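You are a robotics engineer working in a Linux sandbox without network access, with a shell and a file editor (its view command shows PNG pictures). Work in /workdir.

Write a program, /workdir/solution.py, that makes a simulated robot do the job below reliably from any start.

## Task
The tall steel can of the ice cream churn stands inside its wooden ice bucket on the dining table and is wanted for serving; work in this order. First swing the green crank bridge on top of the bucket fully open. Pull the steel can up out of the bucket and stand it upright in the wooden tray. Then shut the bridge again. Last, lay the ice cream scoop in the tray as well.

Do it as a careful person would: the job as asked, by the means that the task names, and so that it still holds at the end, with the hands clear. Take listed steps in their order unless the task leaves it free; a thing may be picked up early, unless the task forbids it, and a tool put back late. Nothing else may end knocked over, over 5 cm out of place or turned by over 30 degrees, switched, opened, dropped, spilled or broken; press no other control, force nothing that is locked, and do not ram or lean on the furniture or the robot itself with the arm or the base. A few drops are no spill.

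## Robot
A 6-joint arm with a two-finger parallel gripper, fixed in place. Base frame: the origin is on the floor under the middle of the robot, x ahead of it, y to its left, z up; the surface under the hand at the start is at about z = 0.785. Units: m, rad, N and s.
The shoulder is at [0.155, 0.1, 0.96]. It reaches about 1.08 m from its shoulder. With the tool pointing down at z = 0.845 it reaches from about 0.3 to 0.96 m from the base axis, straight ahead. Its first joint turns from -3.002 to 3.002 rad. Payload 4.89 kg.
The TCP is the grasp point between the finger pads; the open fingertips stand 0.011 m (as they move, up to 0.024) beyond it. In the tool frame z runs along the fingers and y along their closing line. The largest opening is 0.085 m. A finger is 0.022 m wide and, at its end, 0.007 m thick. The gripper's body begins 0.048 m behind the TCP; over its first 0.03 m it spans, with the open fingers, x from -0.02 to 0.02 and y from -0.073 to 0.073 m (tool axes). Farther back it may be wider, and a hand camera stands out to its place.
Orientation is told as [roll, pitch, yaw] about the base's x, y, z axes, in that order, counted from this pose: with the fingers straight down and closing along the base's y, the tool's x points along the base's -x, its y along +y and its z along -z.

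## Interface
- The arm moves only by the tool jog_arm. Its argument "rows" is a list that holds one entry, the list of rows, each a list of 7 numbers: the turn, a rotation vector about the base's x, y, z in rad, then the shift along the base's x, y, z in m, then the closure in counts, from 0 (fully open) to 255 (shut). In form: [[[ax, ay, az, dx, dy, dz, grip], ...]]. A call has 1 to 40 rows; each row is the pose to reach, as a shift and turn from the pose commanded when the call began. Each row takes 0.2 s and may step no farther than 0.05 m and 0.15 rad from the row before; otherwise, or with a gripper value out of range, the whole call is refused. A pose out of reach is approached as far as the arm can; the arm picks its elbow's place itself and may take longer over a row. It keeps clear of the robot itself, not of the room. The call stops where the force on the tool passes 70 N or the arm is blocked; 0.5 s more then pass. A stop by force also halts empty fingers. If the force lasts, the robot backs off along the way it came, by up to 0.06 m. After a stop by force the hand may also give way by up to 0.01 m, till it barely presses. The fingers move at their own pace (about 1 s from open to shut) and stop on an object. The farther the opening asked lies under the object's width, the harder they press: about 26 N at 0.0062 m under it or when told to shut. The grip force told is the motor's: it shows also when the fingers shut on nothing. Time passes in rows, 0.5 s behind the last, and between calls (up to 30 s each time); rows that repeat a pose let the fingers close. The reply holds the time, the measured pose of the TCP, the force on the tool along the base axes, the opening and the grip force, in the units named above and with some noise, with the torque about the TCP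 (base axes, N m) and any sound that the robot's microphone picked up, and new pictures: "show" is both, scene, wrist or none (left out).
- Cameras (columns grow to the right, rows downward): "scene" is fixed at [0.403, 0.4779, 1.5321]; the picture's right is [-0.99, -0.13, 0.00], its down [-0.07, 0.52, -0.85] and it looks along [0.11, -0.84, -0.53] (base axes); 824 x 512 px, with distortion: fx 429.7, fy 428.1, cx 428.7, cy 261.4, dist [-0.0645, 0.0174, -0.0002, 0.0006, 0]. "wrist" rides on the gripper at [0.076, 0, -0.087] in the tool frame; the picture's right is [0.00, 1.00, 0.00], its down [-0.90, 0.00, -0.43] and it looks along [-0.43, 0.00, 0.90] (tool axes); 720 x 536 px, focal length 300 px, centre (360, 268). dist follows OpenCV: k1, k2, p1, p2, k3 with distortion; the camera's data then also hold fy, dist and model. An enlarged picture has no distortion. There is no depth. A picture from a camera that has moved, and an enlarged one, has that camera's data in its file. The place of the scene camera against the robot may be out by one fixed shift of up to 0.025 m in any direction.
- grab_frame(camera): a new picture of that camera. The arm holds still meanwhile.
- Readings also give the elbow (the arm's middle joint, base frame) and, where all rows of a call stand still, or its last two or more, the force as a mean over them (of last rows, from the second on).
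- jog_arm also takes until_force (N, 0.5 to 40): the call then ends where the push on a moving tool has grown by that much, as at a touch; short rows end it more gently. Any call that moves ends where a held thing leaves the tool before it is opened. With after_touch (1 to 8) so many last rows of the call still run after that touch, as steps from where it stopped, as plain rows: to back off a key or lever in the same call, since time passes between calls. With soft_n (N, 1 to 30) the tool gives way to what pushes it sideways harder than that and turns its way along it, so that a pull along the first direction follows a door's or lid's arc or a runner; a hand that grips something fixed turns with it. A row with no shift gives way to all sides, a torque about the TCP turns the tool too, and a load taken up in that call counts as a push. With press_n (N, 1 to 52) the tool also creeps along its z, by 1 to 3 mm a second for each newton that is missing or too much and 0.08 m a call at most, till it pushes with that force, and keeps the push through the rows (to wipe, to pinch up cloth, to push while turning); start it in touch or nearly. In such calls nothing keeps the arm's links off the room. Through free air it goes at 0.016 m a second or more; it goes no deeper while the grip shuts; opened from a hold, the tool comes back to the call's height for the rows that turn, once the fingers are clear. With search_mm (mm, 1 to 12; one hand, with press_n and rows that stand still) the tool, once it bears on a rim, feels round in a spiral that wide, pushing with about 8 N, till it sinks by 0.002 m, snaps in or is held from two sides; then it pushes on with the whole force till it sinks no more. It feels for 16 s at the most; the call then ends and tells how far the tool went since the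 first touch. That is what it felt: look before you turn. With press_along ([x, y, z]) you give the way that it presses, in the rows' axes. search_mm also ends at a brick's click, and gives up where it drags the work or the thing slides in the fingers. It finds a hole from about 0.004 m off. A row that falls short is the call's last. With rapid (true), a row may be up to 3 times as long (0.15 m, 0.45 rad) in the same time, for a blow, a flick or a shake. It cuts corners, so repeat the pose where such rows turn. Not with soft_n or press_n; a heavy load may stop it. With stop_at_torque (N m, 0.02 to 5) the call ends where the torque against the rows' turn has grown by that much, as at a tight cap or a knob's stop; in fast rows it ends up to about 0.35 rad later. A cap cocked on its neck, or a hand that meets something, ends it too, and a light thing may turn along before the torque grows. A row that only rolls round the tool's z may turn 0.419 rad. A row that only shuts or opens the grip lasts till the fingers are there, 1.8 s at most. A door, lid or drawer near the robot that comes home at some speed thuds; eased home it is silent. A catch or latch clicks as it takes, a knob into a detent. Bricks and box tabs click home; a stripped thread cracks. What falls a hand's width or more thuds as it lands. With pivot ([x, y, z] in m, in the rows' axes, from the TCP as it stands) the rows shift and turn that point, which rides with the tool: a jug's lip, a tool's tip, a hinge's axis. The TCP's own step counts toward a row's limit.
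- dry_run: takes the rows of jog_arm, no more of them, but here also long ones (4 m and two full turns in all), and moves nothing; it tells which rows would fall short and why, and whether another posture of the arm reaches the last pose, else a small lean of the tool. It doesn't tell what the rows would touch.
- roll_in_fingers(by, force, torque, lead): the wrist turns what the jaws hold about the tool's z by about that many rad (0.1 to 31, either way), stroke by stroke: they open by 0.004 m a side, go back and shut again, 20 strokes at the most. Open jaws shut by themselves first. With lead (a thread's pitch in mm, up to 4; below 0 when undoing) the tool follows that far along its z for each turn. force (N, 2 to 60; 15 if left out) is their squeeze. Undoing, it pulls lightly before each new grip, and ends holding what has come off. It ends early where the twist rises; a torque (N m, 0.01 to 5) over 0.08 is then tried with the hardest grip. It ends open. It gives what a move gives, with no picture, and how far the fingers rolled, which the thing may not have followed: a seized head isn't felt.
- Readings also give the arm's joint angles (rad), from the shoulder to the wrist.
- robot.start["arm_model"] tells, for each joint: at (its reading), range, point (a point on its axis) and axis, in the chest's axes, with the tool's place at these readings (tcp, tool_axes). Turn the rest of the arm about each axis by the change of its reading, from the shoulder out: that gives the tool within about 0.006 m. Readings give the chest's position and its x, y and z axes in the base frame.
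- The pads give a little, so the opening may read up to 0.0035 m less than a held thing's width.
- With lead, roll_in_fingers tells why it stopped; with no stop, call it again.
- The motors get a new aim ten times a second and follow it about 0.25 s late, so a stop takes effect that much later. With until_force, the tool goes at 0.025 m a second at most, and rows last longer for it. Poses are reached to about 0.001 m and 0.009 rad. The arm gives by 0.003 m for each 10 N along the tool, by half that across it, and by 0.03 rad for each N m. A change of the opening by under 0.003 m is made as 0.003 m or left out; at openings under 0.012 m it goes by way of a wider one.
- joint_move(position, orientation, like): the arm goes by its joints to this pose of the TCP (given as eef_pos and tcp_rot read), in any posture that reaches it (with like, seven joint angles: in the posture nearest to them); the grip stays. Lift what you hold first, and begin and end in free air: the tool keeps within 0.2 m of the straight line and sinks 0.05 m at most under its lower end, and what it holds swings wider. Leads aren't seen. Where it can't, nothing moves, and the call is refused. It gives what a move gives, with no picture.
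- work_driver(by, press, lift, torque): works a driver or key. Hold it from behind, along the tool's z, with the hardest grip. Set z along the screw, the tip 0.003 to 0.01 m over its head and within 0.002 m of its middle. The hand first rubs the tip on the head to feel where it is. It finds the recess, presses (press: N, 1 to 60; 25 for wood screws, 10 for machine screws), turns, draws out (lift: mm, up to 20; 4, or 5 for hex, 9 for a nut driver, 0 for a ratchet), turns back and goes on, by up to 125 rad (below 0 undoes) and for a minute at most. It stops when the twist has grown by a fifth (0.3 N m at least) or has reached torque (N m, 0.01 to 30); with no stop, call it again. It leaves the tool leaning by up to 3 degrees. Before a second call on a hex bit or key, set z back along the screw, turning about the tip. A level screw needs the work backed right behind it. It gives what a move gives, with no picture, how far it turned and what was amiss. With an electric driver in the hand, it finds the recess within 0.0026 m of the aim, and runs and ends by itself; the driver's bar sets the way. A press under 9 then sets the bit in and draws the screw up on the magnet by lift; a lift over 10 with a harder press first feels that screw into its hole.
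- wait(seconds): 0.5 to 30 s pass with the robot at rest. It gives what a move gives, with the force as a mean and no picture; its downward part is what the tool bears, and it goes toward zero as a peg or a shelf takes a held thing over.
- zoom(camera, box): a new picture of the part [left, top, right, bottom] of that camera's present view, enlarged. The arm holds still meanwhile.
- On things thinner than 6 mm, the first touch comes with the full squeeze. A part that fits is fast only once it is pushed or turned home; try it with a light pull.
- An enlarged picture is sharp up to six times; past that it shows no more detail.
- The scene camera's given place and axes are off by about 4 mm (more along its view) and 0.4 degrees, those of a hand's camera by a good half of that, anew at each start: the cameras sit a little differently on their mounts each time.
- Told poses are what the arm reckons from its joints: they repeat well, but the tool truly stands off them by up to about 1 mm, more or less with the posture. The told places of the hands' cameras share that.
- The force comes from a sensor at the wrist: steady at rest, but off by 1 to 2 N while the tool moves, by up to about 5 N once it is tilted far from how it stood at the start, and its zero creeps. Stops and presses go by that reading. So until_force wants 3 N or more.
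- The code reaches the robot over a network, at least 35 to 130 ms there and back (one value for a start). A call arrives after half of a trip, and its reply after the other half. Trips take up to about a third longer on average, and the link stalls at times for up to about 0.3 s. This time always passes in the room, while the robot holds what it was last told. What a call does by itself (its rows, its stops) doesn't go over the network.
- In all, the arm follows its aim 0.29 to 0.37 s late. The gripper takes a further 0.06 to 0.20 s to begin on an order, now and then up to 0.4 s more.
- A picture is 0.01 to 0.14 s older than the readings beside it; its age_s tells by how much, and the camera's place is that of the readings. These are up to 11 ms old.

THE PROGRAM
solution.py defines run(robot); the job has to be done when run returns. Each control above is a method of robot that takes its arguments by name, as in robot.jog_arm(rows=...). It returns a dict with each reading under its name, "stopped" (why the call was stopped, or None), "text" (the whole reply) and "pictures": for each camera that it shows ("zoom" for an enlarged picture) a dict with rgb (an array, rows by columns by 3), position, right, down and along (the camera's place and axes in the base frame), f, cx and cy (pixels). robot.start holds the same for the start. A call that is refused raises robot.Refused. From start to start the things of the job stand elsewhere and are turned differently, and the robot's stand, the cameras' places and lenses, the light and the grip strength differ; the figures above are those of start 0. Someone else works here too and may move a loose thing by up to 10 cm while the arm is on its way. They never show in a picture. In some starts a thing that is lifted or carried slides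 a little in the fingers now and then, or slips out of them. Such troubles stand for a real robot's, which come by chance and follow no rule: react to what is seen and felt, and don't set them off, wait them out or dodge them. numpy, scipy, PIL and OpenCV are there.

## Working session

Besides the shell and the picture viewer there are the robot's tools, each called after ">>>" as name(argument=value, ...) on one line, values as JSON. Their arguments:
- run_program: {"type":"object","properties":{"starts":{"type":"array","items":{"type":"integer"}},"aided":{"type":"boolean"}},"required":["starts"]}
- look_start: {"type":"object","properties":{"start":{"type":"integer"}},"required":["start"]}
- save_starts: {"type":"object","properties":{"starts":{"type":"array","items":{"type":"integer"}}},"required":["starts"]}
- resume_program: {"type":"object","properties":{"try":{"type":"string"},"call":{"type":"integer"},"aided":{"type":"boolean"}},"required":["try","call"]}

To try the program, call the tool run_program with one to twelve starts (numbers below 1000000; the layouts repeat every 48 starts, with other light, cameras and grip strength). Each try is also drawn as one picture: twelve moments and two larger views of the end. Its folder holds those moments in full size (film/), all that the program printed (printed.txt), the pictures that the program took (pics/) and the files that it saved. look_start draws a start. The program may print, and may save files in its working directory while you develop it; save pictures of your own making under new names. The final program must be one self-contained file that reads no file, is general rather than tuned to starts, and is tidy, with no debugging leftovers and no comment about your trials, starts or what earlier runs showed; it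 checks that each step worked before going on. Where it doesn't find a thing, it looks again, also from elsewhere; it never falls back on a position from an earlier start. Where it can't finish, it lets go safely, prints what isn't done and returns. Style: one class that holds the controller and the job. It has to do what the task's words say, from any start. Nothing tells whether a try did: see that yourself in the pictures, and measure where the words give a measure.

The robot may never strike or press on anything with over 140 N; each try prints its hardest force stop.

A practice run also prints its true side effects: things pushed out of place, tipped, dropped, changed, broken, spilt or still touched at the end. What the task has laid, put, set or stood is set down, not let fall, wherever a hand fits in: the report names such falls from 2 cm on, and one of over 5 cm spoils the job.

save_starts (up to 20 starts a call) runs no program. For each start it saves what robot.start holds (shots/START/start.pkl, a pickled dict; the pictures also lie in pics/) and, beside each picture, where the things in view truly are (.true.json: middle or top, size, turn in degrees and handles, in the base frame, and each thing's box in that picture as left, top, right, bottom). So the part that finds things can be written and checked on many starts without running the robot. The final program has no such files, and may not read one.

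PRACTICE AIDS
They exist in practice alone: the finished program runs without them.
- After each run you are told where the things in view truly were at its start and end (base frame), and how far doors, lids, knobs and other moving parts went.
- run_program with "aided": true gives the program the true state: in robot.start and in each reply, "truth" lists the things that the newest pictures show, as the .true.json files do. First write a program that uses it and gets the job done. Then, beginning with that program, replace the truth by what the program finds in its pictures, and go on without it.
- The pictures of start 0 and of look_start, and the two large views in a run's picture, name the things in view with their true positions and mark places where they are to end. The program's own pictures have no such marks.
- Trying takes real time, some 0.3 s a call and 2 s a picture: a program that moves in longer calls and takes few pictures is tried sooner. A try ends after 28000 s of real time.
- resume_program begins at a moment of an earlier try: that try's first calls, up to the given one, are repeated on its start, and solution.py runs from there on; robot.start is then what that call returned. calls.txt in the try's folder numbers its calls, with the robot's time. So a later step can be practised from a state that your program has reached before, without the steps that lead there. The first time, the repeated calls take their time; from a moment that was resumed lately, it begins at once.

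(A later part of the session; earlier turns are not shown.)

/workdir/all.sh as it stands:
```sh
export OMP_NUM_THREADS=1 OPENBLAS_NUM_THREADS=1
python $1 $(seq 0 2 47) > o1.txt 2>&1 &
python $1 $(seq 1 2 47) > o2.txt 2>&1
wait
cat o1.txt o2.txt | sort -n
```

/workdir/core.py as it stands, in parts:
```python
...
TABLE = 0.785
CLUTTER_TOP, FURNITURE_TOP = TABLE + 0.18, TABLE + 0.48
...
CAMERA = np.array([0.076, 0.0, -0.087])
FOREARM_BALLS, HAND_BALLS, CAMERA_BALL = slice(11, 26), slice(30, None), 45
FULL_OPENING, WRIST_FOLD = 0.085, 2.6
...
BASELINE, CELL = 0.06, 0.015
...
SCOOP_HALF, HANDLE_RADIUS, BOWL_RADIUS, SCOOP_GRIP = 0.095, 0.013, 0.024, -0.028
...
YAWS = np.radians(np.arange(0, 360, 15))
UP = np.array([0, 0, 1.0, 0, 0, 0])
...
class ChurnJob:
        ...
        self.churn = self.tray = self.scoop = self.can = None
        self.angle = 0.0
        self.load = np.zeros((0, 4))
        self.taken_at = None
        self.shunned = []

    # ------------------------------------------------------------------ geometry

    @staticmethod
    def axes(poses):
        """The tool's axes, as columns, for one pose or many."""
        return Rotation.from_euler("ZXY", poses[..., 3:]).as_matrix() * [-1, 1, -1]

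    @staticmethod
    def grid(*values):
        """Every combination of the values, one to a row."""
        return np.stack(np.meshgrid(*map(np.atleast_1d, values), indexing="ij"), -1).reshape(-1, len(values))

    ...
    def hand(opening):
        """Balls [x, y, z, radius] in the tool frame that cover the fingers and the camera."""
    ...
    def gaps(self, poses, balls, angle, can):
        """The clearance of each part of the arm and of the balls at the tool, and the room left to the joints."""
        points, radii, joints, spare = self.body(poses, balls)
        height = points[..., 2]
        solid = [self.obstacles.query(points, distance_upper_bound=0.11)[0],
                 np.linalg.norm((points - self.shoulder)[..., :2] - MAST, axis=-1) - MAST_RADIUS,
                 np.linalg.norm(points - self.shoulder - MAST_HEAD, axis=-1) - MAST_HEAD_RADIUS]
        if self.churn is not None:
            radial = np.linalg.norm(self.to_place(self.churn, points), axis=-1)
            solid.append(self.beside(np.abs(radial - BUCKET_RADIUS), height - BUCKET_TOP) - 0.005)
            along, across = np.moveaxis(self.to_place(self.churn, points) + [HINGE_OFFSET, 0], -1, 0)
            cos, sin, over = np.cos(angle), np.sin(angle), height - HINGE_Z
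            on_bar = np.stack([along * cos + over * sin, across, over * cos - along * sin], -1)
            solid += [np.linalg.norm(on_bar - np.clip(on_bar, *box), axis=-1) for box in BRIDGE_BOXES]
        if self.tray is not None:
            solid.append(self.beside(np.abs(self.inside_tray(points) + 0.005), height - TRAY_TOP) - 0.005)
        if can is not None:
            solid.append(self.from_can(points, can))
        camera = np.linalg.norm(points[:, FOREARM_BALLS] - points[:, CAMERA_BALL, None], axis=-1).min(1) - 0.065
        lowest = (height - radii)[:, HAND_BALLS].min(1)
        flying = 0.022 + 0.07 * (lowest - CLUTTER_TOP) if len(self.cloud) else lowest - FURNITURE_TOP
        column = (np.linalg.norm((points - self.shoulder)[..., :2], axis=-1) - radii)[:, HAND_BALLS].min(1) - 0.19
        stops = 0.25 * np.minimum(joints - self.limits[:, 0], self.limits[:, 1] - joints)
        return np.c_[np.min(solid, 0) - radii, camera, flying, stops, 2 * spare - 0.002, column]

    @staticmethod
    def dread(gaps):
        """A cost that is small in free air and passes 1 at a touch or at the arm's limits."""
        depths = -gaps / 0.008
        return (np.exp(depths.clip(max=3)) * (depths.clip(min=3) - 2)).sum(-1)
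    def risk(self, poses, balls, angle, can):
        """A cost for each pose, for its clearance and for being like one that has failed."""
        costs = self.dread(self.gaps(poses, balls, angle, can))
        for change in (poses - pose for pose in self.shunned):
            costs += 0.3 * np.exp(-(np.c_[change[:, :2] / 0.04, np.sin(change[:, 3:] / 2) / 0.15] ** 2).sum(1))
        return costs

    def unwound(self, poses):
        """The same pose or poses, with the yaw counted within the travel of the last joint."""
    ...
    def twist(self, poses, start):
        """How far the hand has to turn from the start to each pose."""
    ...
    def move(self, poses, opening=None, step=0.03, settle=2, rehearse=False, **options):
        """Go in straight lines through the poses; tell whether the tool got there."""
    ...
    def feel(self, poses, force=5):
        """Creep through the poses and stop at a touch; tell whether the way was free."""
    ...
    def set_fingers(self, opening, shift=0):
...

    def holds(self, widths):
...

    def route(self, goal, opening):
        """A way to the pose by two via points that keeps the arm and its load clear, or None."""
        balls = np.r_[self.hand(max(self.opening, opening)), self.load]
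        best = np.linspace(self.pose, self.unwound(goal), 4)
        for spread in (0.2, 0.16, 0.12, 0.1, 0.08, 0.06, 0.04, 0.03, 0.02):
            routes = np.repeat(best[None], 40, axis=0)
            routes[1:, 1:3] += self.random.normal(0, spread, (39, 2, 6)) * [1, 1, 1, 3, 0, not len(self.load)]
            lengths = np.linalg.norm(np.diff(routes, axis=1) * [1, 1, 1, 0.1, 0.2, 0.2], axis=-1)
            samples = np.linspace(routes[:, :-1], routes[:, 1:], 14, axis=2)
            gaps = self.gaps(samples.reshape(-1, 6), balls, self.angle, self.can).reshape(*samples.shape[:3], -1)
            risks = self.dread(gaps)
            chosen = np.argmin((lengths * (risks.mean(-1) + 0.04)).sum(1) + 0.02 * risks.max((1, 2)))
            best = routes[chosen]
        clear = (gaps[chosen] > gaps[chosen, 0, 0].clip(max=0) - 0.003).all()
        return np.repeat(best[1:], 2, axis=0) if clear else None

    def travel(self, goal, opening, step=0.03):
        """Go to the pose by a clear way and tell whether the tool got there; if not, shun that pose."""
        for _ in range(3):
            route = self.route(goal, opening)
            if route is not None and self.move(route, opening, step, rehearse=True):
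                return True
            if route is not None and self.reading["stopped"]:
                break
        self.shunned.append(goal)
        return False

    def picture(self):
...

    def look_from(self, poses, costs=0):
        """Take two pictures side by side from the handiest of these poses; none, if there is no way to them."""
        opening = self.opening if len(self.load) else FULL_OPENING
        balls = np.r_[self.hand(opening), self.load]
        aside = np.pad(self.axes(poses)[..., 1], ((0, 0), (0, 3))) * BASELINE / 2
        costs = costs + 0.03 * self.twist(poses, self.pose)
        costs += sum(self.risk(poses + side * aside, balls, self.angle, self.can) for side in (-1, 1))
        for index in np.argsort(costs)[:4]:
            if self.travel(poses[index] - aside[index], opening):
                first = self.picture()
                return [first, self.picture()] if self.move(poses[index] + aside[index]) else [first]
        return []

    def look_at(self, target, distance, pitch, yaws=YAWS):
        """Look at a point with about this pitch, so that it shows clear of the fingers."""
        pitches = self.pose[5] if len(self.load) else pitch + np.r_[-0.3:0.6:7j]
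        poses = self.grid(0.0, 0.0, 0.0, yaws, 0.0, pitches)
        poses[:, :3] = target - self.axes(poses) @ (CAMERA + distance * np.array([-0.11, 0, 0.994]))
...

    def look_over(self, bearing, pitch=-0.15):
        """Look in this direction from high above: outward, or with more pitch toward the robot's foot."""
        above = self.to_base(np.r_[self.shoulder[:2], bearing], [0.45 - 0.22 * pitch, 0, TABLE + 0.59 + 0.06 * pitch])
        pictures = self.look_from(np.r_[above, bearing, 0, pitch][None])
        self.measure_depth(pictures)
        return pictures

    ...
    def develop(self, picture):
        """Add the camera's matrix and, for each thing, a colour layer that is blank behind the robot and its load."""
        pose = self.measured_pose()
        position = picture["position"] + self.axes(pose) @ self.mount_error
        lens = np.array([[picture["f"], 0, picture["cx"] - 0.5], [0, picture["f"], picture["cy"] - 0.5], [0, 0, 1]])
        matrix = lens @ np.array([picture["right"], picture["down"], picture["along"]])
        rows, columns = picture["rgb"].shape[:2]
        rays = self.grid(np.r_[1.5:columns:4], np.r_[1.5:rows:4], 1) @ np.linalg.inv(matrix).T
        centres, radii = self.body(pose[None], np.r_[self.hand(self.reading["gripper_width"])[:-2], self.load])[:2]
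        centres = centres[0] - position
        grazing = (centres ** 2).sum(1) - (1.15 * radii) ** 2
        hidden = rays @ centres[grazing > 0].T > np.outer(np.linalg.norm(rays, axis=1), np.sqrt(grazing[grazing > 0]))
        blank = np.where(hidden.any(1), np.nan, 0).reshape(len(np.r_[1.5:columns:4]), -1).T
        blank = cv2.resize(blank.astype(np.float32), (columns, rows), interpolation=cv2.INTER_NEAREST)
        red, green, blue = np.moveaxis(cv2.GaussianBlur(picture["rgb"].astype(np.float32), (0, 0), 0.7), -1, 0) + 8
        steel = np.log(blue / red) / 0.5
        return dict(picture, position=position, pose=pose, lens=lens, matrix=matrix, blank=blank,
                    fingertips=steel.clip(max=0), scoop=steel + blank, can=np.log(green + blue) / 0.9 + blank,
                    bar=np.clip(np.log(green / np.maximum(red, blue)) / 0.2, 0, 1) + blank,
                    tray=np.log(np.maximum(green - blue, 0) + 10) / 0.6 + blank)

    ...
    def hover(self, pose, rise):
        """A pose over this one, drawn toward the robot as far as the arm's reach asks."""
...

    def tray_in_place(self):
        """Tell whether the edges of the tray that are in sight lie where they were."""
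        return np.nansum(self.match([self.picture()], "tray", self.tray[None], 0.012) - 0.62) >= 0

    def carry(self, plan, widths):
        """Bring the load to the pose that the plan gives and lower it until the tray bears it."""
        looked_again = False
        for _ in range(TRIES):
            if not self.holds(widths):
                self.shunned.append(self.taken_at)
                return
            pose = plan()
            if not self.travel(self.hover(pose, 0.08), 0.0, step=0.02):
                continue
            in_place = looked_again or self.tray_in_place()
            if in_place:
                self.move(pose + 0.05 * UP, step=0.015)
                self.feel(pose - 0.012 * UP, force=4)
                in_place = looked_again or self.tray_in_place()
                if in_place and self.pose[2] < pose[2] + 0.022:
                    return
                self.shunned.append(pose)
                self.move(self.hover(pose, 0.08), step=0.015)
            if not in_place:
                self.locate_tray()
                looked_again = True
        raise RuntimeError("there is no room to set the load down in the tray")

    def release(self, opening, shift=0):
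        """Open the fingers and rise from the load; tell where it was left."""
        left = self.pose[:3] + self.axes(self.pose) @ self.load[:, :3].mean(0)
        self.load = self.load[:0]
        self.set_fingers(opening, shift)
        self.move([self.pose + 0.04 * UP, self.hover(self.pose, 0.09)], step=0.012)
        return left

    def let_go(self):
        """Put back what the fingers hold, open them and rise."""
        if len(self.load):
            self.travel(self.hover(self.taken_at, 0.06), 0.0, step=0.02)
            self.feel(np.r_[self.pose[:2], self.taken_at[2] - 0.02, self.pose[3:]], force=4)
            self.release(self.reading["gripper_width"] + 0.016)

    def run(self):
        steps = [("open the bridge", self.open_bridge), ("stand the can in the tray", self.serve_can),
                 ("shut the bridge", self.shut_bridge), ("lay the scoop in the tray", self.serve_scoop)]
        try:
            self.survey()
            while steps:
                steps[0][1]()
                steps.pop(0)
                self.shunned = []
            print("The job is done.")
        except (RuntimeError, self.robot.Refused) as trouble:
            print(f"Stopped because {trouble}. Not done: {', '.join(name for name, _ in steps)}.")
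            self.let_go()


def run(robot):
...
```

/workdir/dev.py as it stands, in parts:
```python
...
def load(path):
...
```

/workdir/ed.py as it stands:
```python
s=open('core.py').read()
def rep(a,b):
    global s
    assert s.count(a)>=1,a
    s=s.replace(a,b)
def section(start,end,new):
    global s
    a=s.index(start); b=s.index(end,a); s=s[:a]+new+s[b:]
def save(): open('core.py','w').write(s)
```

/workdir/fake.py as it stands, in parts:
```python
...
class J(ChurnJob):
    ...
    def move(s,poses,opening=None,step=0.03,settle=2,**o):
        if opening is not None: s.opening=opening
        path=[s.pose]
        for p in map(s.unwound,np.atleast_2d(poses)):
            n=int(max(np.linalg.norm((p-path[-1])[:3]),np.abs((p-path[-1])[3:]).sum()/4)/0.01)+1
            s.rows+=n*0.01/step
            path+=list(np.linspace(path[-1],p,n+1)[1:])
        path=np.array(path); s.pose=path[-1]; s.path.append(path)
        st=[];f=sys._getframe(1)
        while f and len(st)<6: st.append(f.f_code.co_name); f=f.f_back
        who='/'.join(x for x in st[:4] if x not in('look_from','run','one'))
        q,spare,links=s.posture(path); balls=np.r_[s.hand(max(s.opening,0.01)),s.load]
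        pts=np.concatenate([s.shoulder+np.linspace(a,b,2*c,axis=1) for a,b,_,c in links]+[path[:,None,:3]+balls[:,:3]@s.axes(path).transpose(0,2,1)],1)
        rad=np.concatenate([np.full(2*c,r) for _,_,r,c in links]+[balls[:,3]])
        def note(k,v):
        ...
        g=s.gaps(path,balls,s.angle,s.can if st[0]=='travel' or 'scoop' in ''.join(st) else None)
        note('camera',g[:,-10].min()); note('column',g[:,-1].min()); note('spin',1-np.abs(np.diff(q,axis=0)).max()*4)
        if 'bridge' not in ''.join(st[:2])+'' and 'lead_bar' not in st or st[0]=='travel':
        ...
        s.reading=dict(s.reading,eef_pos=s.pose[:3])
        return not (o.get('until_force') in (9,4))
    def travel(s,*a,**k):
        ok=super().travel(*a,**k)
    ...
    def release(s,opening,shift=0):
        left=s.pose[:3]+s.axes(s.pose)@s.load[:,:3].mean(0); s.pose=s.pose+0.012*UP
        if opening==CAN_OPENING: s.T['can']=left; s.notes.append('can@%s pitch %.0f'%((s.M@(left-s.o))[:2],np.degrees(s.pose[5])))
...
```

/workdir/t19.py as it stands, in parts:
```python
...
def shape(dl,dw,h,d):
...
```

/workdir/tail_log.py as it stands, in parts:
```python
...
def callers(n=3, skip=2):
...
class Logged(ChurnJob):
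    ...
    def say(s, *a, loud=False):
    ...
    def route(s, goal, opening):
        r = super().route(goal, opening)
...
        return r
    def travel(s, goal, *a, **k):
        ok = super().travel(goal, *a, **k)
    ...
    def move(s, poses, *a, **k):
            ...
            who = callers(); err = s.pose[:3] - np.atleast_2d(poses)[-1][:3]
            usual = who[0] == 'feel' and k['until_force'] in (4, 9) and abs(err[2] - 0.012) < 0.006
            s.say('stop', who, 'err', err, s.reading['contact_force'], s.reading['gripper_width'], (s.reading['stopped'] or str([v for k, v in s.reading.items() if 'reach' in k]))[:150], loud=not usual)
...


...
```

View /workdir/m1.png

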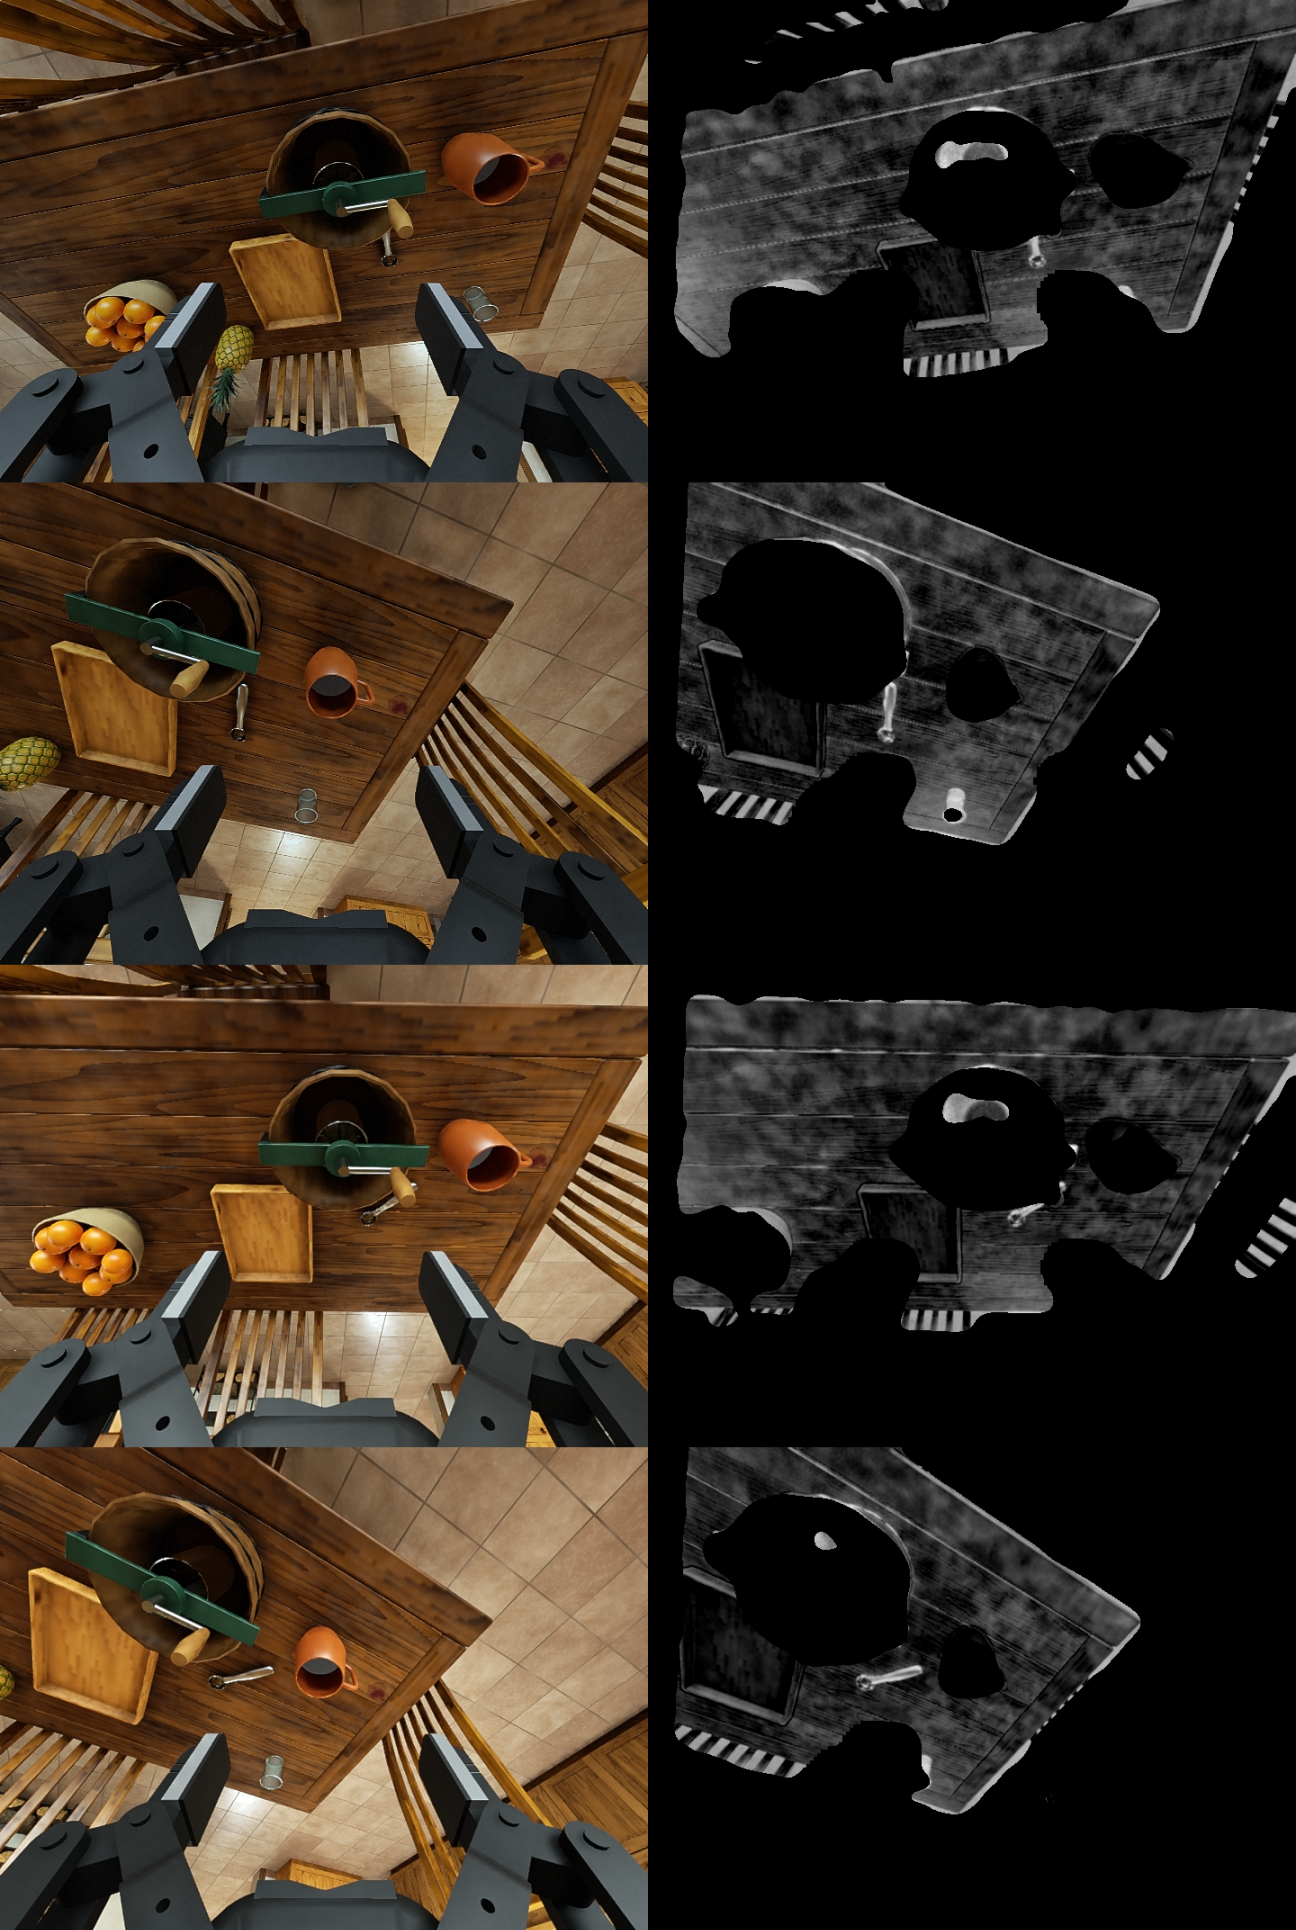

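```bash
cd /workdir && cp core.py core_v3.py && python - <<'E'
from ed import *
section('        lowest = (height - radii)','    @staticmethod\n    def dread','''        column = (np.linalg.norm((points - self.shoulder)[..., :2], axis=-1) - radii)[:, HAND_BALLS].min(1) - 0.19
        stops = 0.25 * np.minimum(joints - self.limits[:, 0], self.limits[:, 1] - joints)
        lowest = (height - radii)[:, HAND_BALLS].min(1)
        floor = TABLE + 2 * HANDLE_RADIUS if len(self.cloud) else FURNITURE_TOP
        altitude = np.minimum(0.022 + 0.07 * (lowest - CLUTTER_TOP), lowest - floor)
        return np.c_[np.min(solid, 0) - radii, camera, column, stops, 2 * spare - 0.002, altitude]

''')
rep('''        """The clearance of each part of the arm and of the balls at the tool, and the room left to the joints."""''',
    '''        """The clearance of the arm's and the tool's balls, the room left to the joints and, last, the altitude."""''')
rep('costs = self.dread(self.gaps(poses, balls, angle, can))','costs = self.dread(self.gaps(poses, balls, angle, can)[:, :-1])')
section('    def route(self','    def travel(self','''    def route(self, goal, opening):
        """A way to the pose by two via points that keeps the arm and its load clear, or None."""
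        def gaps_along(routes, count):
            samples = np.linspace(routes[..., :-1, :], routes[..., 1:, :], count, axis=-2)
            return self.gaps(samples.reshape(-1, 6), balls, self.angle, self.can).reshape(*samples.shape[:-1], -1)

        balls = np.r_[self.hand(max(self.opening, opening)), self.load]
        best = np.linspace(self.pose, self.unwound(goal), 4)
        for spread in (0.2, 0.16, 0.12, 0.1, 0.08, 0.06, 0.04, 0.03, 0.02):
            routes = np.repeat(best[None], 40, axis=0)
            routes[1:, 1:3] += self.random.normal(0, spread, (39, 2, 6)) * [1, 1, 1, 3, 0, not len(self.load)]
            lengths = np.linalg.norm(np.diff(routes, axis=1) * [1, 1, 1, 0.1, 0.2, 0.2], axis=-1)
            risks = self.dread(gaps_along(routes, 16))
            best = routes[np.argmin((lengths * (risks.mean(-1) + 0.04)).sum(1) + 0.02 * risks.max((1, 2)))]
        gaps = gaps_along(best, 100)
        clear = gaps > np.minimum(gaps[0, 0], gaps[-1, -1].clip(0.001, 0.011)) - 0.003
        return np.repeat(best[1:], 2, axis=0) if clear.all() else None

''')
section('    def look_from(self','    def look_over(self','''    def look_from(self, poses, costs=0):
        """Take two pictures side by side from the handiest of these poses; none, if there is no way to them."""
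        aside = np.pad(self.axes(poses)[..., 1], ((0, 0), (0, 3))) * BASELINE / 2
        risks = sum(self.risk(poses + side * aside, self.hand(FULL_OPENING), self.angle, self.can) for side in (-1, 1))
        for index in np.argsort(costs + risks + 0.03 * self.twist(poses, self.pose))[:4]:
            if risks[index] < 1 and self.travel(poses[index] - aside[index], FULL_OPENING):
                first = self.picture()
                return [first, self.picture()] if self.move(poses[index] + aside[index]) else [first]
        return []

    def look_at(self, target, distance, pitch, yaws=YAWS):
        """Look at a point with about this pitch, so that it shows clear of the fingers."""
        poses = self.grid(0.0, 0.0, 0.0, yaws, 0.0, pitch + np.r_[-0.3:0.6:7j])
        poses[:, :3] = target - self.axes(poses) @ (CAMERA + distance * np.array([-0.11, 0, 0.994]))
        return self.look_from(poses, 2 * (poses[:, 5] - pitch) ** 2)

''')
rep('''a colour layer that is blank behind the robot and its load."""''','''a colour layer that is blank behind the robot."""''')
rep('''np.r_[self.hand(self.reading["gripper_width"])[:-2], self.load])[:2]''','''self.hand(self.reading["gripper_width"])[:-2])[:2]''')
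section('    def tray_in_place(self','    def run(self','''    def carry(self, plan, widths):
        """Bring the load to the pose that the plan gives and lower it until the tray bears it; else put it back."""
        for _ in range(3):
            pose = plan()
            if self.holds(widths) and self.travel(self.hover(pose, 0.08), 0.0, step=0.02):
                if self.lower(pose):
                    return
                self.shunned.append(pose)
                self.move(self.hover(pose, 0.08), step=0.015)
                break
        if self.holds(widths):
            self.put_back()
        else:
            self.shunned.append(self.taken_at)

    def lower(self, pose):
        """Bring the load down to a touch; tell whether that came at about the height of the pose."""
        self.move(pose + 0.05 * UP, step=0.015)
        self.feel(pose - 0.014 * UP, force=6)
        return self.pose[2] < pose[2] + 0.022

    def put_back(self):
        """Lower the load where it was taken, or else where it is."""
        if self.travel(self.hover(self.taken_at, 0.08), 0.0, step=0.02):
            self.lower(self.taken_at)
        else:
            self.feel(np.r_[self.pose[:2], TABLE, self.pose[3:]], force=6)

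    def release(self, opening, shift=0):
        """Open the fingers and rise from the load; tell where it was left."""
        left = self.pose[:3] + self.axes(self.pose) @ self.load[:, :3].mean(0)
        self.load = self.load[:0]
        self.set_fingers(opening, shift)
        self.move([self.pose + 0.04 * UP, self.hover(self.pose, 0.09)], step=0.012)
        return left

    def let_go(self):
        if len(self.load):
            self.put_back()
            self.release(self.reading["gripper_width"] + 0.016)

''')
save()
s=open('tail_log.py').read()
a=s.index("    def tray_in_place"); b=s.index("    def holds"); s=s[:a]+s[b:]
s=s.replace("k['until_force'] in (4, 9) and abs(err[2] - 0.012) < 0.006","k['until_force'] in (6, 9) and abs(err[2] - 0.014) < 0.008")
s=s.replace("        if r is None: s.say('no route', callers(2), goal)\n","        if r is None: s.say('no route', callers(2), goal)\n        else: s.say('route', s.pose, r[0], r[2], r[4])\n")
open('tail_log.py','w').write(s)
s=open('fake.py').read()
s=s.replace("note('camera',g[:,-10].min()); note('column',g[:,-1].min())","note('camera',g[:,-10].min()); note('column',g[:,-9].min())")
s=s.replace("in (9,4)","in (9,6)").replace("s.pose=s.pose+0.012*UP","s.pose=s.pose+0.014*UP")
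s=s.replace("    def travel(s,*a,**k):","    def route(s,*a):\n        r=super().route(*a)\n        if r is None: s.notes.append('nr:'+'/'.join(f.function for f in inspect.stack()[3:6] if f.function!='look_from'))\n        return r\n    def travel(s,*a,**k):")
open('fake.py','w').write(s)
E
bash all.sh fake.py | sed 's/can@[^;]*;//; s/scoop@.*along [-0-9.]*//' | cut -c1-300
```

```text
0 15s rows 610   | 
1 15s rows 628   | 
2 14s rows 732   | 
3 14s rows 606   | 
4 15s rows 621   | 
5 14s rows 685   | arm=0.015(feel/lower/carry/serve_scoop)
6 14s rows 731   | 
7 14s rows 578   | 
8 14s rows 597   | 
9 15s rows 639   | 
10 15s rows 629   | 
11 15s rows 646   | hand=0.006(travel/travel/look_at) arm=0.007(feel/lower/carry/serve_can)
12 14s rows 724   | 
13 15s rows 601   | 
14 14s rows 643   | 
15 15s rows 602   | 
16 14s rows 630   | 
17 14s rows 635   | 
18 14s rows 641   | 
19 13s rows 627   | 
20 15s rows 700   | 
21 15s rows 663   | 
22 15s rows 606   | 
23 13s rows 700   | 
24 13s rows 593   | hand=0.013(travel/travel/carry/serve_scoop)
25 13s rows 603   | 
26 14s rows 597   | 
27 14s rows 609   | 
28 14s rows 625   | 
29 14s rows 600   | 
30 15s rows 635   | 
31 13s rows 628   | 
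32 14s rows 601   | 
33 15s rows 618   | 
34 14s rows 608   | hand=0.015(travel/travel/look_at)
35 14s rows 820   | 
36 13s rows 617   | 
37 14s rows 668   | 
38 15s rows 624   | 
39 12s rows 627   | arm=0.012(feel/take_scoop/serve_scoop)
40 13s rows 637   | hand=0.011(travel/travel/look_at) arm=0.011(feel/take_can/serve_can) hand2=0.006(feel/take_can/serve_can)
41 12s rows 648   | arm=0.011(feel/take_can/serve_can) hand2=0.006(feel/take_can/serve_can)
42 12s rows 607   | 
43 13s rows 615   | 
44 13s rows 653   | 
45 14s rows 632   | 
46 13s rows 593   | 
47 12s rows 598   | 
```

```bash
cd /workdir && ls && wc -l core.py && sed -n 1,330p core.py
```

```text
all.sh
core.py
core_v1.py
core_v2.py
core_v3.py
dev.py
ed.py
ev.py
exp_base.py
fake.py
fake2.py
feas.py
feas2.py
feas3.py
feas4.py
kin.py
logs.py
m1.png
m2.png
mont.py
o1.txt
o2.txt
pics
runs
shots
solution.py
st1.py
start0
t1.py
t10.py
t11.py
t12.py
t13.py
t14.py
t15.py
t16.py
t17.py
t18.py
t19.py
t2.py
t20.py
t21.py
t3.py
t4.py
t5.py
t6.py
t7.py
t8.py
t9.py
tab.py
tail_aided.py
tail_log.py
vis.txt
879 core.py
"""Open the churn's bridge, stand its can in the tray, shut the bridge, and lay the scoop in the tray.

A pose is [x, y, z, yaw, roll, pitch] of the TCP. With no roll and pitch the fingers point down and close
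across the yaw's direction, with the camera behind them. A place is [x, y, heading] of a thing on the table.
The churn heads from its hinge to the bridge's free end, the scoop from its tail to its bowl.
"""
import itertools

import cv2
import numpy as np
from scipy.ndimage import map_coordinates
from scipy.spatial import cKDTree
from scipy.spatial.transform import Rotation

TABLE = 0.785
CLUTTER_TOP, FURNITURE_TOP = TABLE + 0.18, TABLE + 0.48
FLOOR = 0.009

UPPER_ARM, FOREARM, SIDE_OFFSET, WRIST_OFFSET, HAND_LENGTH = 0.425, 0.392, 0.134, 0.1, 0.242
CAMERA = np.array([0.076, 0.0, -0.087])
FOREARM_BALLS, HAND_BALLS, CAMERA_BALL = slice(11, 26), slice(30, None), 45
FULL_OPENING, WRIST_FOLD = 0.085, 2.6
MAST, MAST_RADIUS = np.array([-0.15, -0.18]), 0.065
MAST_HEAD, MAST_HEAD_RADIUS = np.array([-0.09, -0.18, 0.59]), 0.1
BASELINE, CELL = 0.06, 0.015

BUCKET_RADIUS, BUCKET_TOP = 0.12, TABLE + 0.2
HINGE_OFFSET, HINGE_Z = 0.14, TABLE + 0.208
BAR_LENGTH, BAR_WIDTH = 0.285, 0.04
BRIDGE_BOXES = np.array([
    [[-0.01, -0.02, -0.007], [0.286, 0.02, 0.007]],
    [[0.11, -0.03, -0.012], [0.17, 0.03, 0.03]],
    [[0.125, -0.014, 0.0], [0.235, 0.014, 0.062]],
    [[0.205, -0.015, 0.0], [0.235, 0.015, 0.145]]])
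OPEN, REGRIP = np.radians(105), np.radians(70)
CAN_RADIUS, CAN_HEIGHT, DASHER_HEIGHT = 0.049, 0.165, 0.19
TRAY_HALF, TRAY_TOP = np.array([0.165, 0.12]), TABLE + 0.04
SCOOP_HALF, HANDLE_RADIUS, BOWL_RADIUS, SCOOP_GRIP = 0.095, 0.013, 0.024, -0.028

BAR_OPENING, CAN_OPENING, SCOOP_OPENING = 0.062, 0.02, 0.046
BAR_HELD, CAN_HELD, SCOOP_HELD = (0.033, 0.045), (0.0015, 0.013), (0.012, 0.032)
CAN_RISES = (0.0, -0.005, 0.005)
YAWS = np.radians(np.arange(0, 360, 15))
UP = np.array([0, 0, 1.0, 0, 0, 0])
TRIES = 6


class ChurnJob:
    """Drives the arm through the job, by the wrist camera and the force sensor."""

    def __init__(self, robot):
        self.robot = robot
        self.reading = robot.start
        model = robot.start["arm_model"]
        self.shoulder = np.add(robot.start["chest position"], model["point"][0])
        self.limits = np.delete(model["range"], 2, axis=0)
        self.limits[4, 1] = WRIST_FOLD
        self.shapes = self.known_shapes()
        self.random = np.random.default_rng(0)
        self.mount_error = np.zeros(3)
        self.cloud = np.zeros((0, 3))
        self.obstacles = cKDTree(self.cloud)
        self.pose = self.measured_pose()
        self.opening = FULL_OPENING
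        self.churn = self.tray = self.scoop = self.can = None
        self.angle = 0.0
        self.load = np.zeros((0, 4))
        self.taken_at = None
        self.shunned = []

    # ------------------------------------------------------------------ geometry

    @staticmethod
    def axes(poses):
        """The tool's axes, as columns, for one pose or many."""
        return Rotation.from_euler("ZXY", poses[..., 3:]).as_matrix() * [-1, 1, -1]

    @staticmethod
    def grid(*values):
        """Every combination of the values, one to a row."""
        return np.stack(np.meshgrid(*map(np.atleast_1d, values), indexing="ij"), -1).reshape(-1, len(values))

    @staticmethod
    def to_base(place, points):
        """Points given along, left of and above a place, in the base frame."""
        (x, y, heading), (a, b, z) = np.moveaxis(place[..., :3], -1, 0), np.moveaxis(points, -1, 0)
        cos, sin = np.cos(heading), np.sin(heading)
        return np.stack(np.broadcast_arrays(x + cos * a - sin * b, y + sin * a + cos * b, z), -1)

    @staticmethod
    def to_place(place, points):
        """How far points lie along and left of a place."""
        cos, sin = np.cos(place[2]), np.sin(place[2])
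        return (points[..., :2] - place[:2]) @ np.array([[cos, -sin], [sin, cos]])

    @staticmethod
    def swung(points, angle):
        """Points given along, across and over the bar from its hinge, in the churn's frame."""
        along, across, over = np.moveaxis(points, -1, 0)
        cos, sin = np.cos(angle), np.sin(angle)
        return np.stack(np.broadcast_arrays(
            along * cos - over * sin - HINGE_OFFSET, across, along * sin + over * cos + HINGE_Z), -1)

    def inside_tray(self, points):
        """How far points lie inside the tray's walls."""
        return (TRAY_HALF - np.abs(self.to_place(self.tray, points))).min(-1)

    @staticmethod
    def beside(outside, above):
        """The distance to an upright solid, for points so far outside its wall and above its top."""
        return np.hypot(np.maximum(outside, 0), np.maximum(above, 0))

    def from_can(self, points, can):
        radial = np.linalg.norm(points[..., :2] - can[..., :2], axis=-1)
        return self.beside(radial - CAN_RADIUS, points[..., 2] - TABLE - FLOOR - DASHER_HEIGHT)

    def ground(self, points):
        """The height of what a thing at each point stands on."""
        in_bucket = np.linalg.norm(self.to_place(self.churn, points), axis=-1) < BUCKET_RADIUS
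        return TABLE + FLOOR * (in_bucket | (self.tray is not None and self.inside_tray(points) > 0))

    @staticmethod
    def agrees(seen, expected, tolerance):
        return seen is not None and np.hypot(*(seen[:2] - expected[:2])) < tolerance

    def bearing(self, point):
        return np.arctan2(point[1] - self.shoulder[1], point[0] - self.shoulder[0])

    # ------------------------------------------------------------------ arm model and clearance

    def posture(self, poses):
        """Joint angles, spare reach and the links, as (start, end, radius, balls), with the elbow up."""
        x, y, z = np.moveaxis(self.axes(poses), -1, 0)
        wrist = poses[:, :3] - HAND_LENGTH * z - self.shoulder
        offset = np.clip(SIDE_OFFSET / np.hypot(wrist[:, 0], wrist[:, 1]), -1, 1)
        turn = np.arctan2(wrist[:, 1], wrist[:, 0]) - np.arcsin(offset)
        out = np.stack([np.cos(turn), np.sin(turn), 0 * turn], -1)
        side = np.cross(UP[:3], out)
        link = np.cross(z, side)
        link /= np.linalg.norm(link, axis=1, keepdims=True)
        knee = wrist - WRIST_OFFSET * link
        far, high = (knee * out).sum(1), knee[:, 2]
        span = np.hypot(far, high)
        bend = np.arccos(np.clip((span ** 2 - UPPER_ARM ** 2 - FOREARM ** 2) / (2 * UPPER_ARM * FOREARM), -1, 1))
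        lift = np.arctan2(far, high) - np.arctan2(FOREARM * np.sin(bend), UPPER_ARM + FOREARM * np.cos(bend))
        joints = np.stack([turn, lift, bend, lift + bend + np.arctan2(link[:, 2], (link * out).sum(1)),
                           np.arccos((z * side).sum(1)), np.arctan2((y * link).sum(1), -(x * link).sum(1))], -1)
        elbow = UPPER_ARM * (np.sin(lift)[:, None] * out + np.cos(lift)[:, None] * UP[:3])
        links = [(0.138 * side, elbow + 0.138 * side, 0.051, 8),
                 (elbow + 0.02 * side, elbow + 0.147 * side, 0.056, 3),
                 (elbow + 0.007 * side, knee - 0.127 * side, 0.04, 11),
                 (knee - 0.145 * side, knee, 0.041, 4),
                 (knee - 0.015 * link, wrist, 0.041, 4),
                 (wrist - 0.02 * z, wrist + 0.145 * z, 0.042, 5)]
        return joints, UPPER_ARM + FOREARM - span, links

    @staticmethod
    def hand(opening):
        """Balls [x, y, z, radius] in the tool frame that cover the fingers and the camera."""
        half = opening / 2
        finger = [[half + 0.002, 0.012, 0.012], [half + 0.005, -0.008, 0.014], [half + 0.013, -0.018 - 0.6 * half, 0.019],
                  [half / 2 + 0.031, -0.056, 0.018], [0.052, -0.081, 0.018]]
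        return np.array([[0, sign * y, z, radius] for sign in (1, -1) for y, z, radius in finger]
                        + [[0.08, 0, -0.098, 0.03], [0.045, 0, -0.1, 0.03]])

    def body(self, poses, balls):
        """Centres and radii of balls that cover the arm and what is at the tool, the joint angles and the spare reach."""
        joints, spare, links = self.posture(poses)
        points = np.concatenate(
            [self.shoulder + np.linspace(start, end, count, axis=1) for start, end, _, count in links]
            + [poses[:, None, :3] + balls[:, :3] @ self.axes(poses).transpose(0, 2, 1)], axis=1)
        radii = np.concatenate([np.full(count, radius) for _, _, radius, count in links] + [balls[:, 3]])
        return points, radii, joints, spare

    def gaps(self, poses, balls, angle, can):
        """The clearance of the arm's and the tool's balls, the room left to the joints and, last, the altitude."""
        points, radii, joints, spare = self.body(poses, balls)
        height = points[..., 2]
        solid = [self.obstacles.query(points, distance_upper_bound=0.11)[0],
                 np.linalg.norm((points - self.shoulder)[..., :2] - MAST, axis=-1) - MAST_RADIUS,
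                 np.linalg.norm(points - self.shoulder - MAST_HEAD, axis=-1) - MAST_HEAD_RADIUS]
        if self.churn is not None:
            radial = np.linalg.norm(self.to_place(self.churn, points), axis=-1)
            solid.append(self.beside(np.abs(radial - BUCKET_RADIUS), height - BUCKET_TOP) - 0.005)
            along, across = np.moveaxis(self.to_place(self.churn, points) + [HINGE_OFFSET, 0], -1, 0)
            cos, sin, over = np.cos(angle), np.sin(angle), height - HINGE_Z
            on_bar = np.stack([along * cos + over * sin, across, over * cos - along * sin], -1)
            solid += [np.linalg.norm(on_bar - np.clip(on_bar, *box), axis=-1) for box in BRIDGE_BOXES]
        if self.tray is not None:
            solid.append(self.beside(np.abs(self.inside_tray(points) + 0.005), height - TRAY_TOP) - 0.005)
        if can is not None:
            solid.append(self.from_can(points, can))
        camera = np.linalg.norm(points[:, FOREARM_BALLS] - points[:, CAMERA_BALL, None], axis=-1).min(1) - 0.065
        column = (np.linalg.norm((points - self.shoulder)[..., :2], axis=-1) - radii)[:, HAND_BALLS].min(1) - 0.19
        stops = 0.25 * np.minimum(joints - self.limits[:, 0], self.limits[:, 1] - joints)
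        lowest = (height - radii)[:, HAND_BALLS].min(1)
        floor = TABLE + 2 * HANDLE_RADIUS if len(self.cloud) else FURNITURE_TOP
        altitude = np.minimum(0.022 + 0.07 * (lowest - CLUTTER_TOP), lowest - floor)
        return np.c_[np.min(solid, 0) - radii, camera, column, stops, 2 * spare - 0.002, altitude]

    @staticmethod
    def dread(gaps):
        """A cost that is small in free air and passes 1 at a touch or at the arm's limits."""
        depths = -gaps / 0.008
        return (np.exp(depths.clip(max=3)) * (depths.clip(min=3) - 2)).sum(-1)

    def risk(self, poses, balls, angle, can):
        """A cost for each pose, for its clearance and for being like one that has failed."""
        costs = self.dread(self.gaps(poses, balls, angle, can)[:, :-1])
        for change in (poses - pose for pose in self.shunned):
            costs += 0.3 * np.exp(-(np.c_[change[:, :2] / 0.04, np.sin(change[:, 3:] / 2) / 0.15] ** 2).sum(1))
        return costs

    def unwound(self, poses):
        """The same pose or poses, with the yaw counted within the travel of the last joint."""
        joints = self.posture(np.atleast_2d(poses))[0]
        turns = np.round((joints[:, 0] - joints[:, 5] - poses[..., 3]) / (2 * np.pi))
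        return poses + np.outer(turns, [0, 0, 0, 2 * np.pi, 0, 0]).reshape(poses.shape)

    def twist(self, poses, start):
        """How far the hand has to turn from the start to each pose."""
        return np.abs(self.unwound(poses)[:, 3] - self.unwound(start)[3])

    # ------------------------------------------------------------------ motion

    def measured_pose(self):
        turn = Rotation.from_euler("xyz", self.reading["tcp_rot"])
        return self.unwound(np.r_[self.reading["eef_pos"], turn.as_euler("ZXY")])

    def move(self, poses, opening=None, step=0.03, settle=2, rehearse=False, **options):
        """Go in straight lines through the poses; tell whether the tool got there."""
        opening = self.opening if opening is None else opening
        grip = round(255 * (1 - opening / FULL_OPENING))
        path = [self.pose]
        for pose in self.unwound(np.atleast_2d(poses)):
            change = pose - path[-1]
            count = int(max(np.linalg.norm(change[:3]), np.abs(change[3:]).sum() / 4) / step) + 1
            path += list(np.linspace(path[-1], pose, count + 1)[1:])
        path += path[-1:] * settle
        for first in range(1, len(path), 25):
            part = np.array(path[first:first + 25])
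            turns = Rotation.from_matrix(self.axes(part) @ self.axes(self.pose).T).as_rotvec()
            rows = [[*turn, *shift, grip] for turn, shift in
                    zip(turns.tolist(), (part[:, :3] - self.pose[:3]).tolist())]
            if rehearse and "would fall short" in self.robot.dry_run(rows=[rows]):
                return False
            self.reading = self.robot.jog_arm(rows=[rows], **options)
            self.pose, self.opening = part[-1], opening
            if self.reading["stopped"] or np.linalg.norm(self.reading["eef_pos"] - self.pose[:3]) > 0.006:
                self.pose = self.measured_pose()
                return False
        return True

    def feel(self, poses, force=5):
        """Creep through the poses and stop at a touch; tell whether the way was free."""
        return self.move(poses, step=0.004, settle=0, until_force=force)

    def sideways(self, distance):
        """A shift of the pose along the fingers' closing line."""
        return np.r_[distance * self.axes(self.pose)[:, 1], 0, 0, 0]

    def set_fingers(self, opening, shift=0):
        self.move(self.pose + shift, opening, settle=4)

    def holds(self, widths):
        return widths[0] < self.reading["gripper_width"] < widths[1] and self.reading["grasp_force"] > 5

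    def route(self, goal, opening):
        """A way to the pose by two via points that keeps the arm and its load clear, or None."""
        def gaps_along(routes, count):
            samples = np.linspace(routes[..., :-1, :], routes[..., 1:, :], count, axis=-2)
            return self.gaps(samples.reshape(-1, 6), balls, self.angle, self.can).reshape(*samples.shape[:-1], -1)

        balls = np.r_[self.hand(max(self.opening, opening)), self.load]
        best = np.linspace(self.pose, self.unwound(goal), 4)
        for spread in (0.2, 0.16, 0.12, 0.1, 0.08, 0.06, 0.04, 0.03, 0.02):
            routes = np.repeat(best[None], 40, axis=0)
            routes[1:, 1:3] += self.random.normal(0, spread, (39, 2, 6)) * [1, 1, 1, 3, 0, not len(self.load)]
            lengths = np.linalg.norm(np.diff(routes, axis=1) * [1, 1, 1, 0.1, 0.2, 0.2], axis=-1)
            risks = self.dread(gaps_along(routes, 16))
            best = routes[np.argmin((lengths * (risks.mean(-1) + 0.04)).sum(1) + 0.02 * risks.max((1, 2)))]
        gaps = gaps_along(best, 100)
        clear = gaps > np.minimum(gaps[0, 0], gaps[-1, -1].clip(0.001, 0.011)) - 0.003
        return np.repeat(best[1:], 2, axis=0) if clear.all() else None

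    def travel(self, goal, opening, step=0.03):
        """Go to the pose by a clear way and tell whether the tool got there; if not, shun that pose."""
        for _ in range(3):
            route = self.route(goal, opening)
            if route is not None and self.move(route, opening, step, rehearse=True):
                return True
            if route is not None and self.reading["stopped"]:
                break
        self.shunned.append(goal)
        return False

    def picture(self):
        self.move(self.pose, settle=0, show="wrist")
        return self.develop(self.reading["pictures"]["wrist"])

    def look_from(self, poses, costs=0):
        """Take two pictures side by side from the handiest of these poses; none, if there is no way to them."""
        aside = np.pad(self.axes(poses)[..., 1], ((0, 0), (0, 3))) * BASELINE / 2
        risks = sum(self.risk(poses + side * aside, self.hand(FULL_OPENING), self.angle, self.can) for side in (-1, 1))
        for index in np.argsort(costs + risks + 0.03 * self.twist(poses, self.pose))[:4]:
            if risks[index] < 1 and self.travel(poses[index] - aside[index], FULL_OPENING):
                first = self.picture()
                return [first, self.picture()] if self.move(poses[index] + aside[index]) else [first]
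        return []

    def look_at(self, target, distance, pitch, yaws=YAWS):
        """Look at a point with about this pitch, so that it shows clear of the fingers."""
        poses = self.grid(0.0, 0.0, 0.0, yaws, 0.0, pitch + np.r_[-0.3:0.6:7j])
        poses[:, :3] = target - self.axes(poses) @ (CAMERA + distance * np.array([-0.11, 0, 0.994]))
        return self.look_from(poses, 2 * (poses[:, 5] - pitch) ** 2)

    def look_over(self, bearing, pitch=-0.15):
        """Look in this direction from high above: outward, or with more pitch toward the robot's foot."""
        above = self.to_base(np.r_[self.shoulder[:2], bearing], [0.45 - 0.22 * pitch, 0, TABLE + 0.59 + 0.06 * pitch])
        pictures = self.look_from(np.r_[above, bearing, 0, pitch][None])
        self.measure_depth(pictures)
        return pictures

    # ------------------------------------------------------------------ seeing

    @staticmethod
    def known_shapes():
        """For each thing: its outline as rows of [point, outward normal], its thickness, and how to search for it."""
        def sides(alongs, halves, height=0.0):
            return [[along, side * half, height, 0, side, 0] for side in (1, -1) for along, half in np.broadcast(alongs, halves)]
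```

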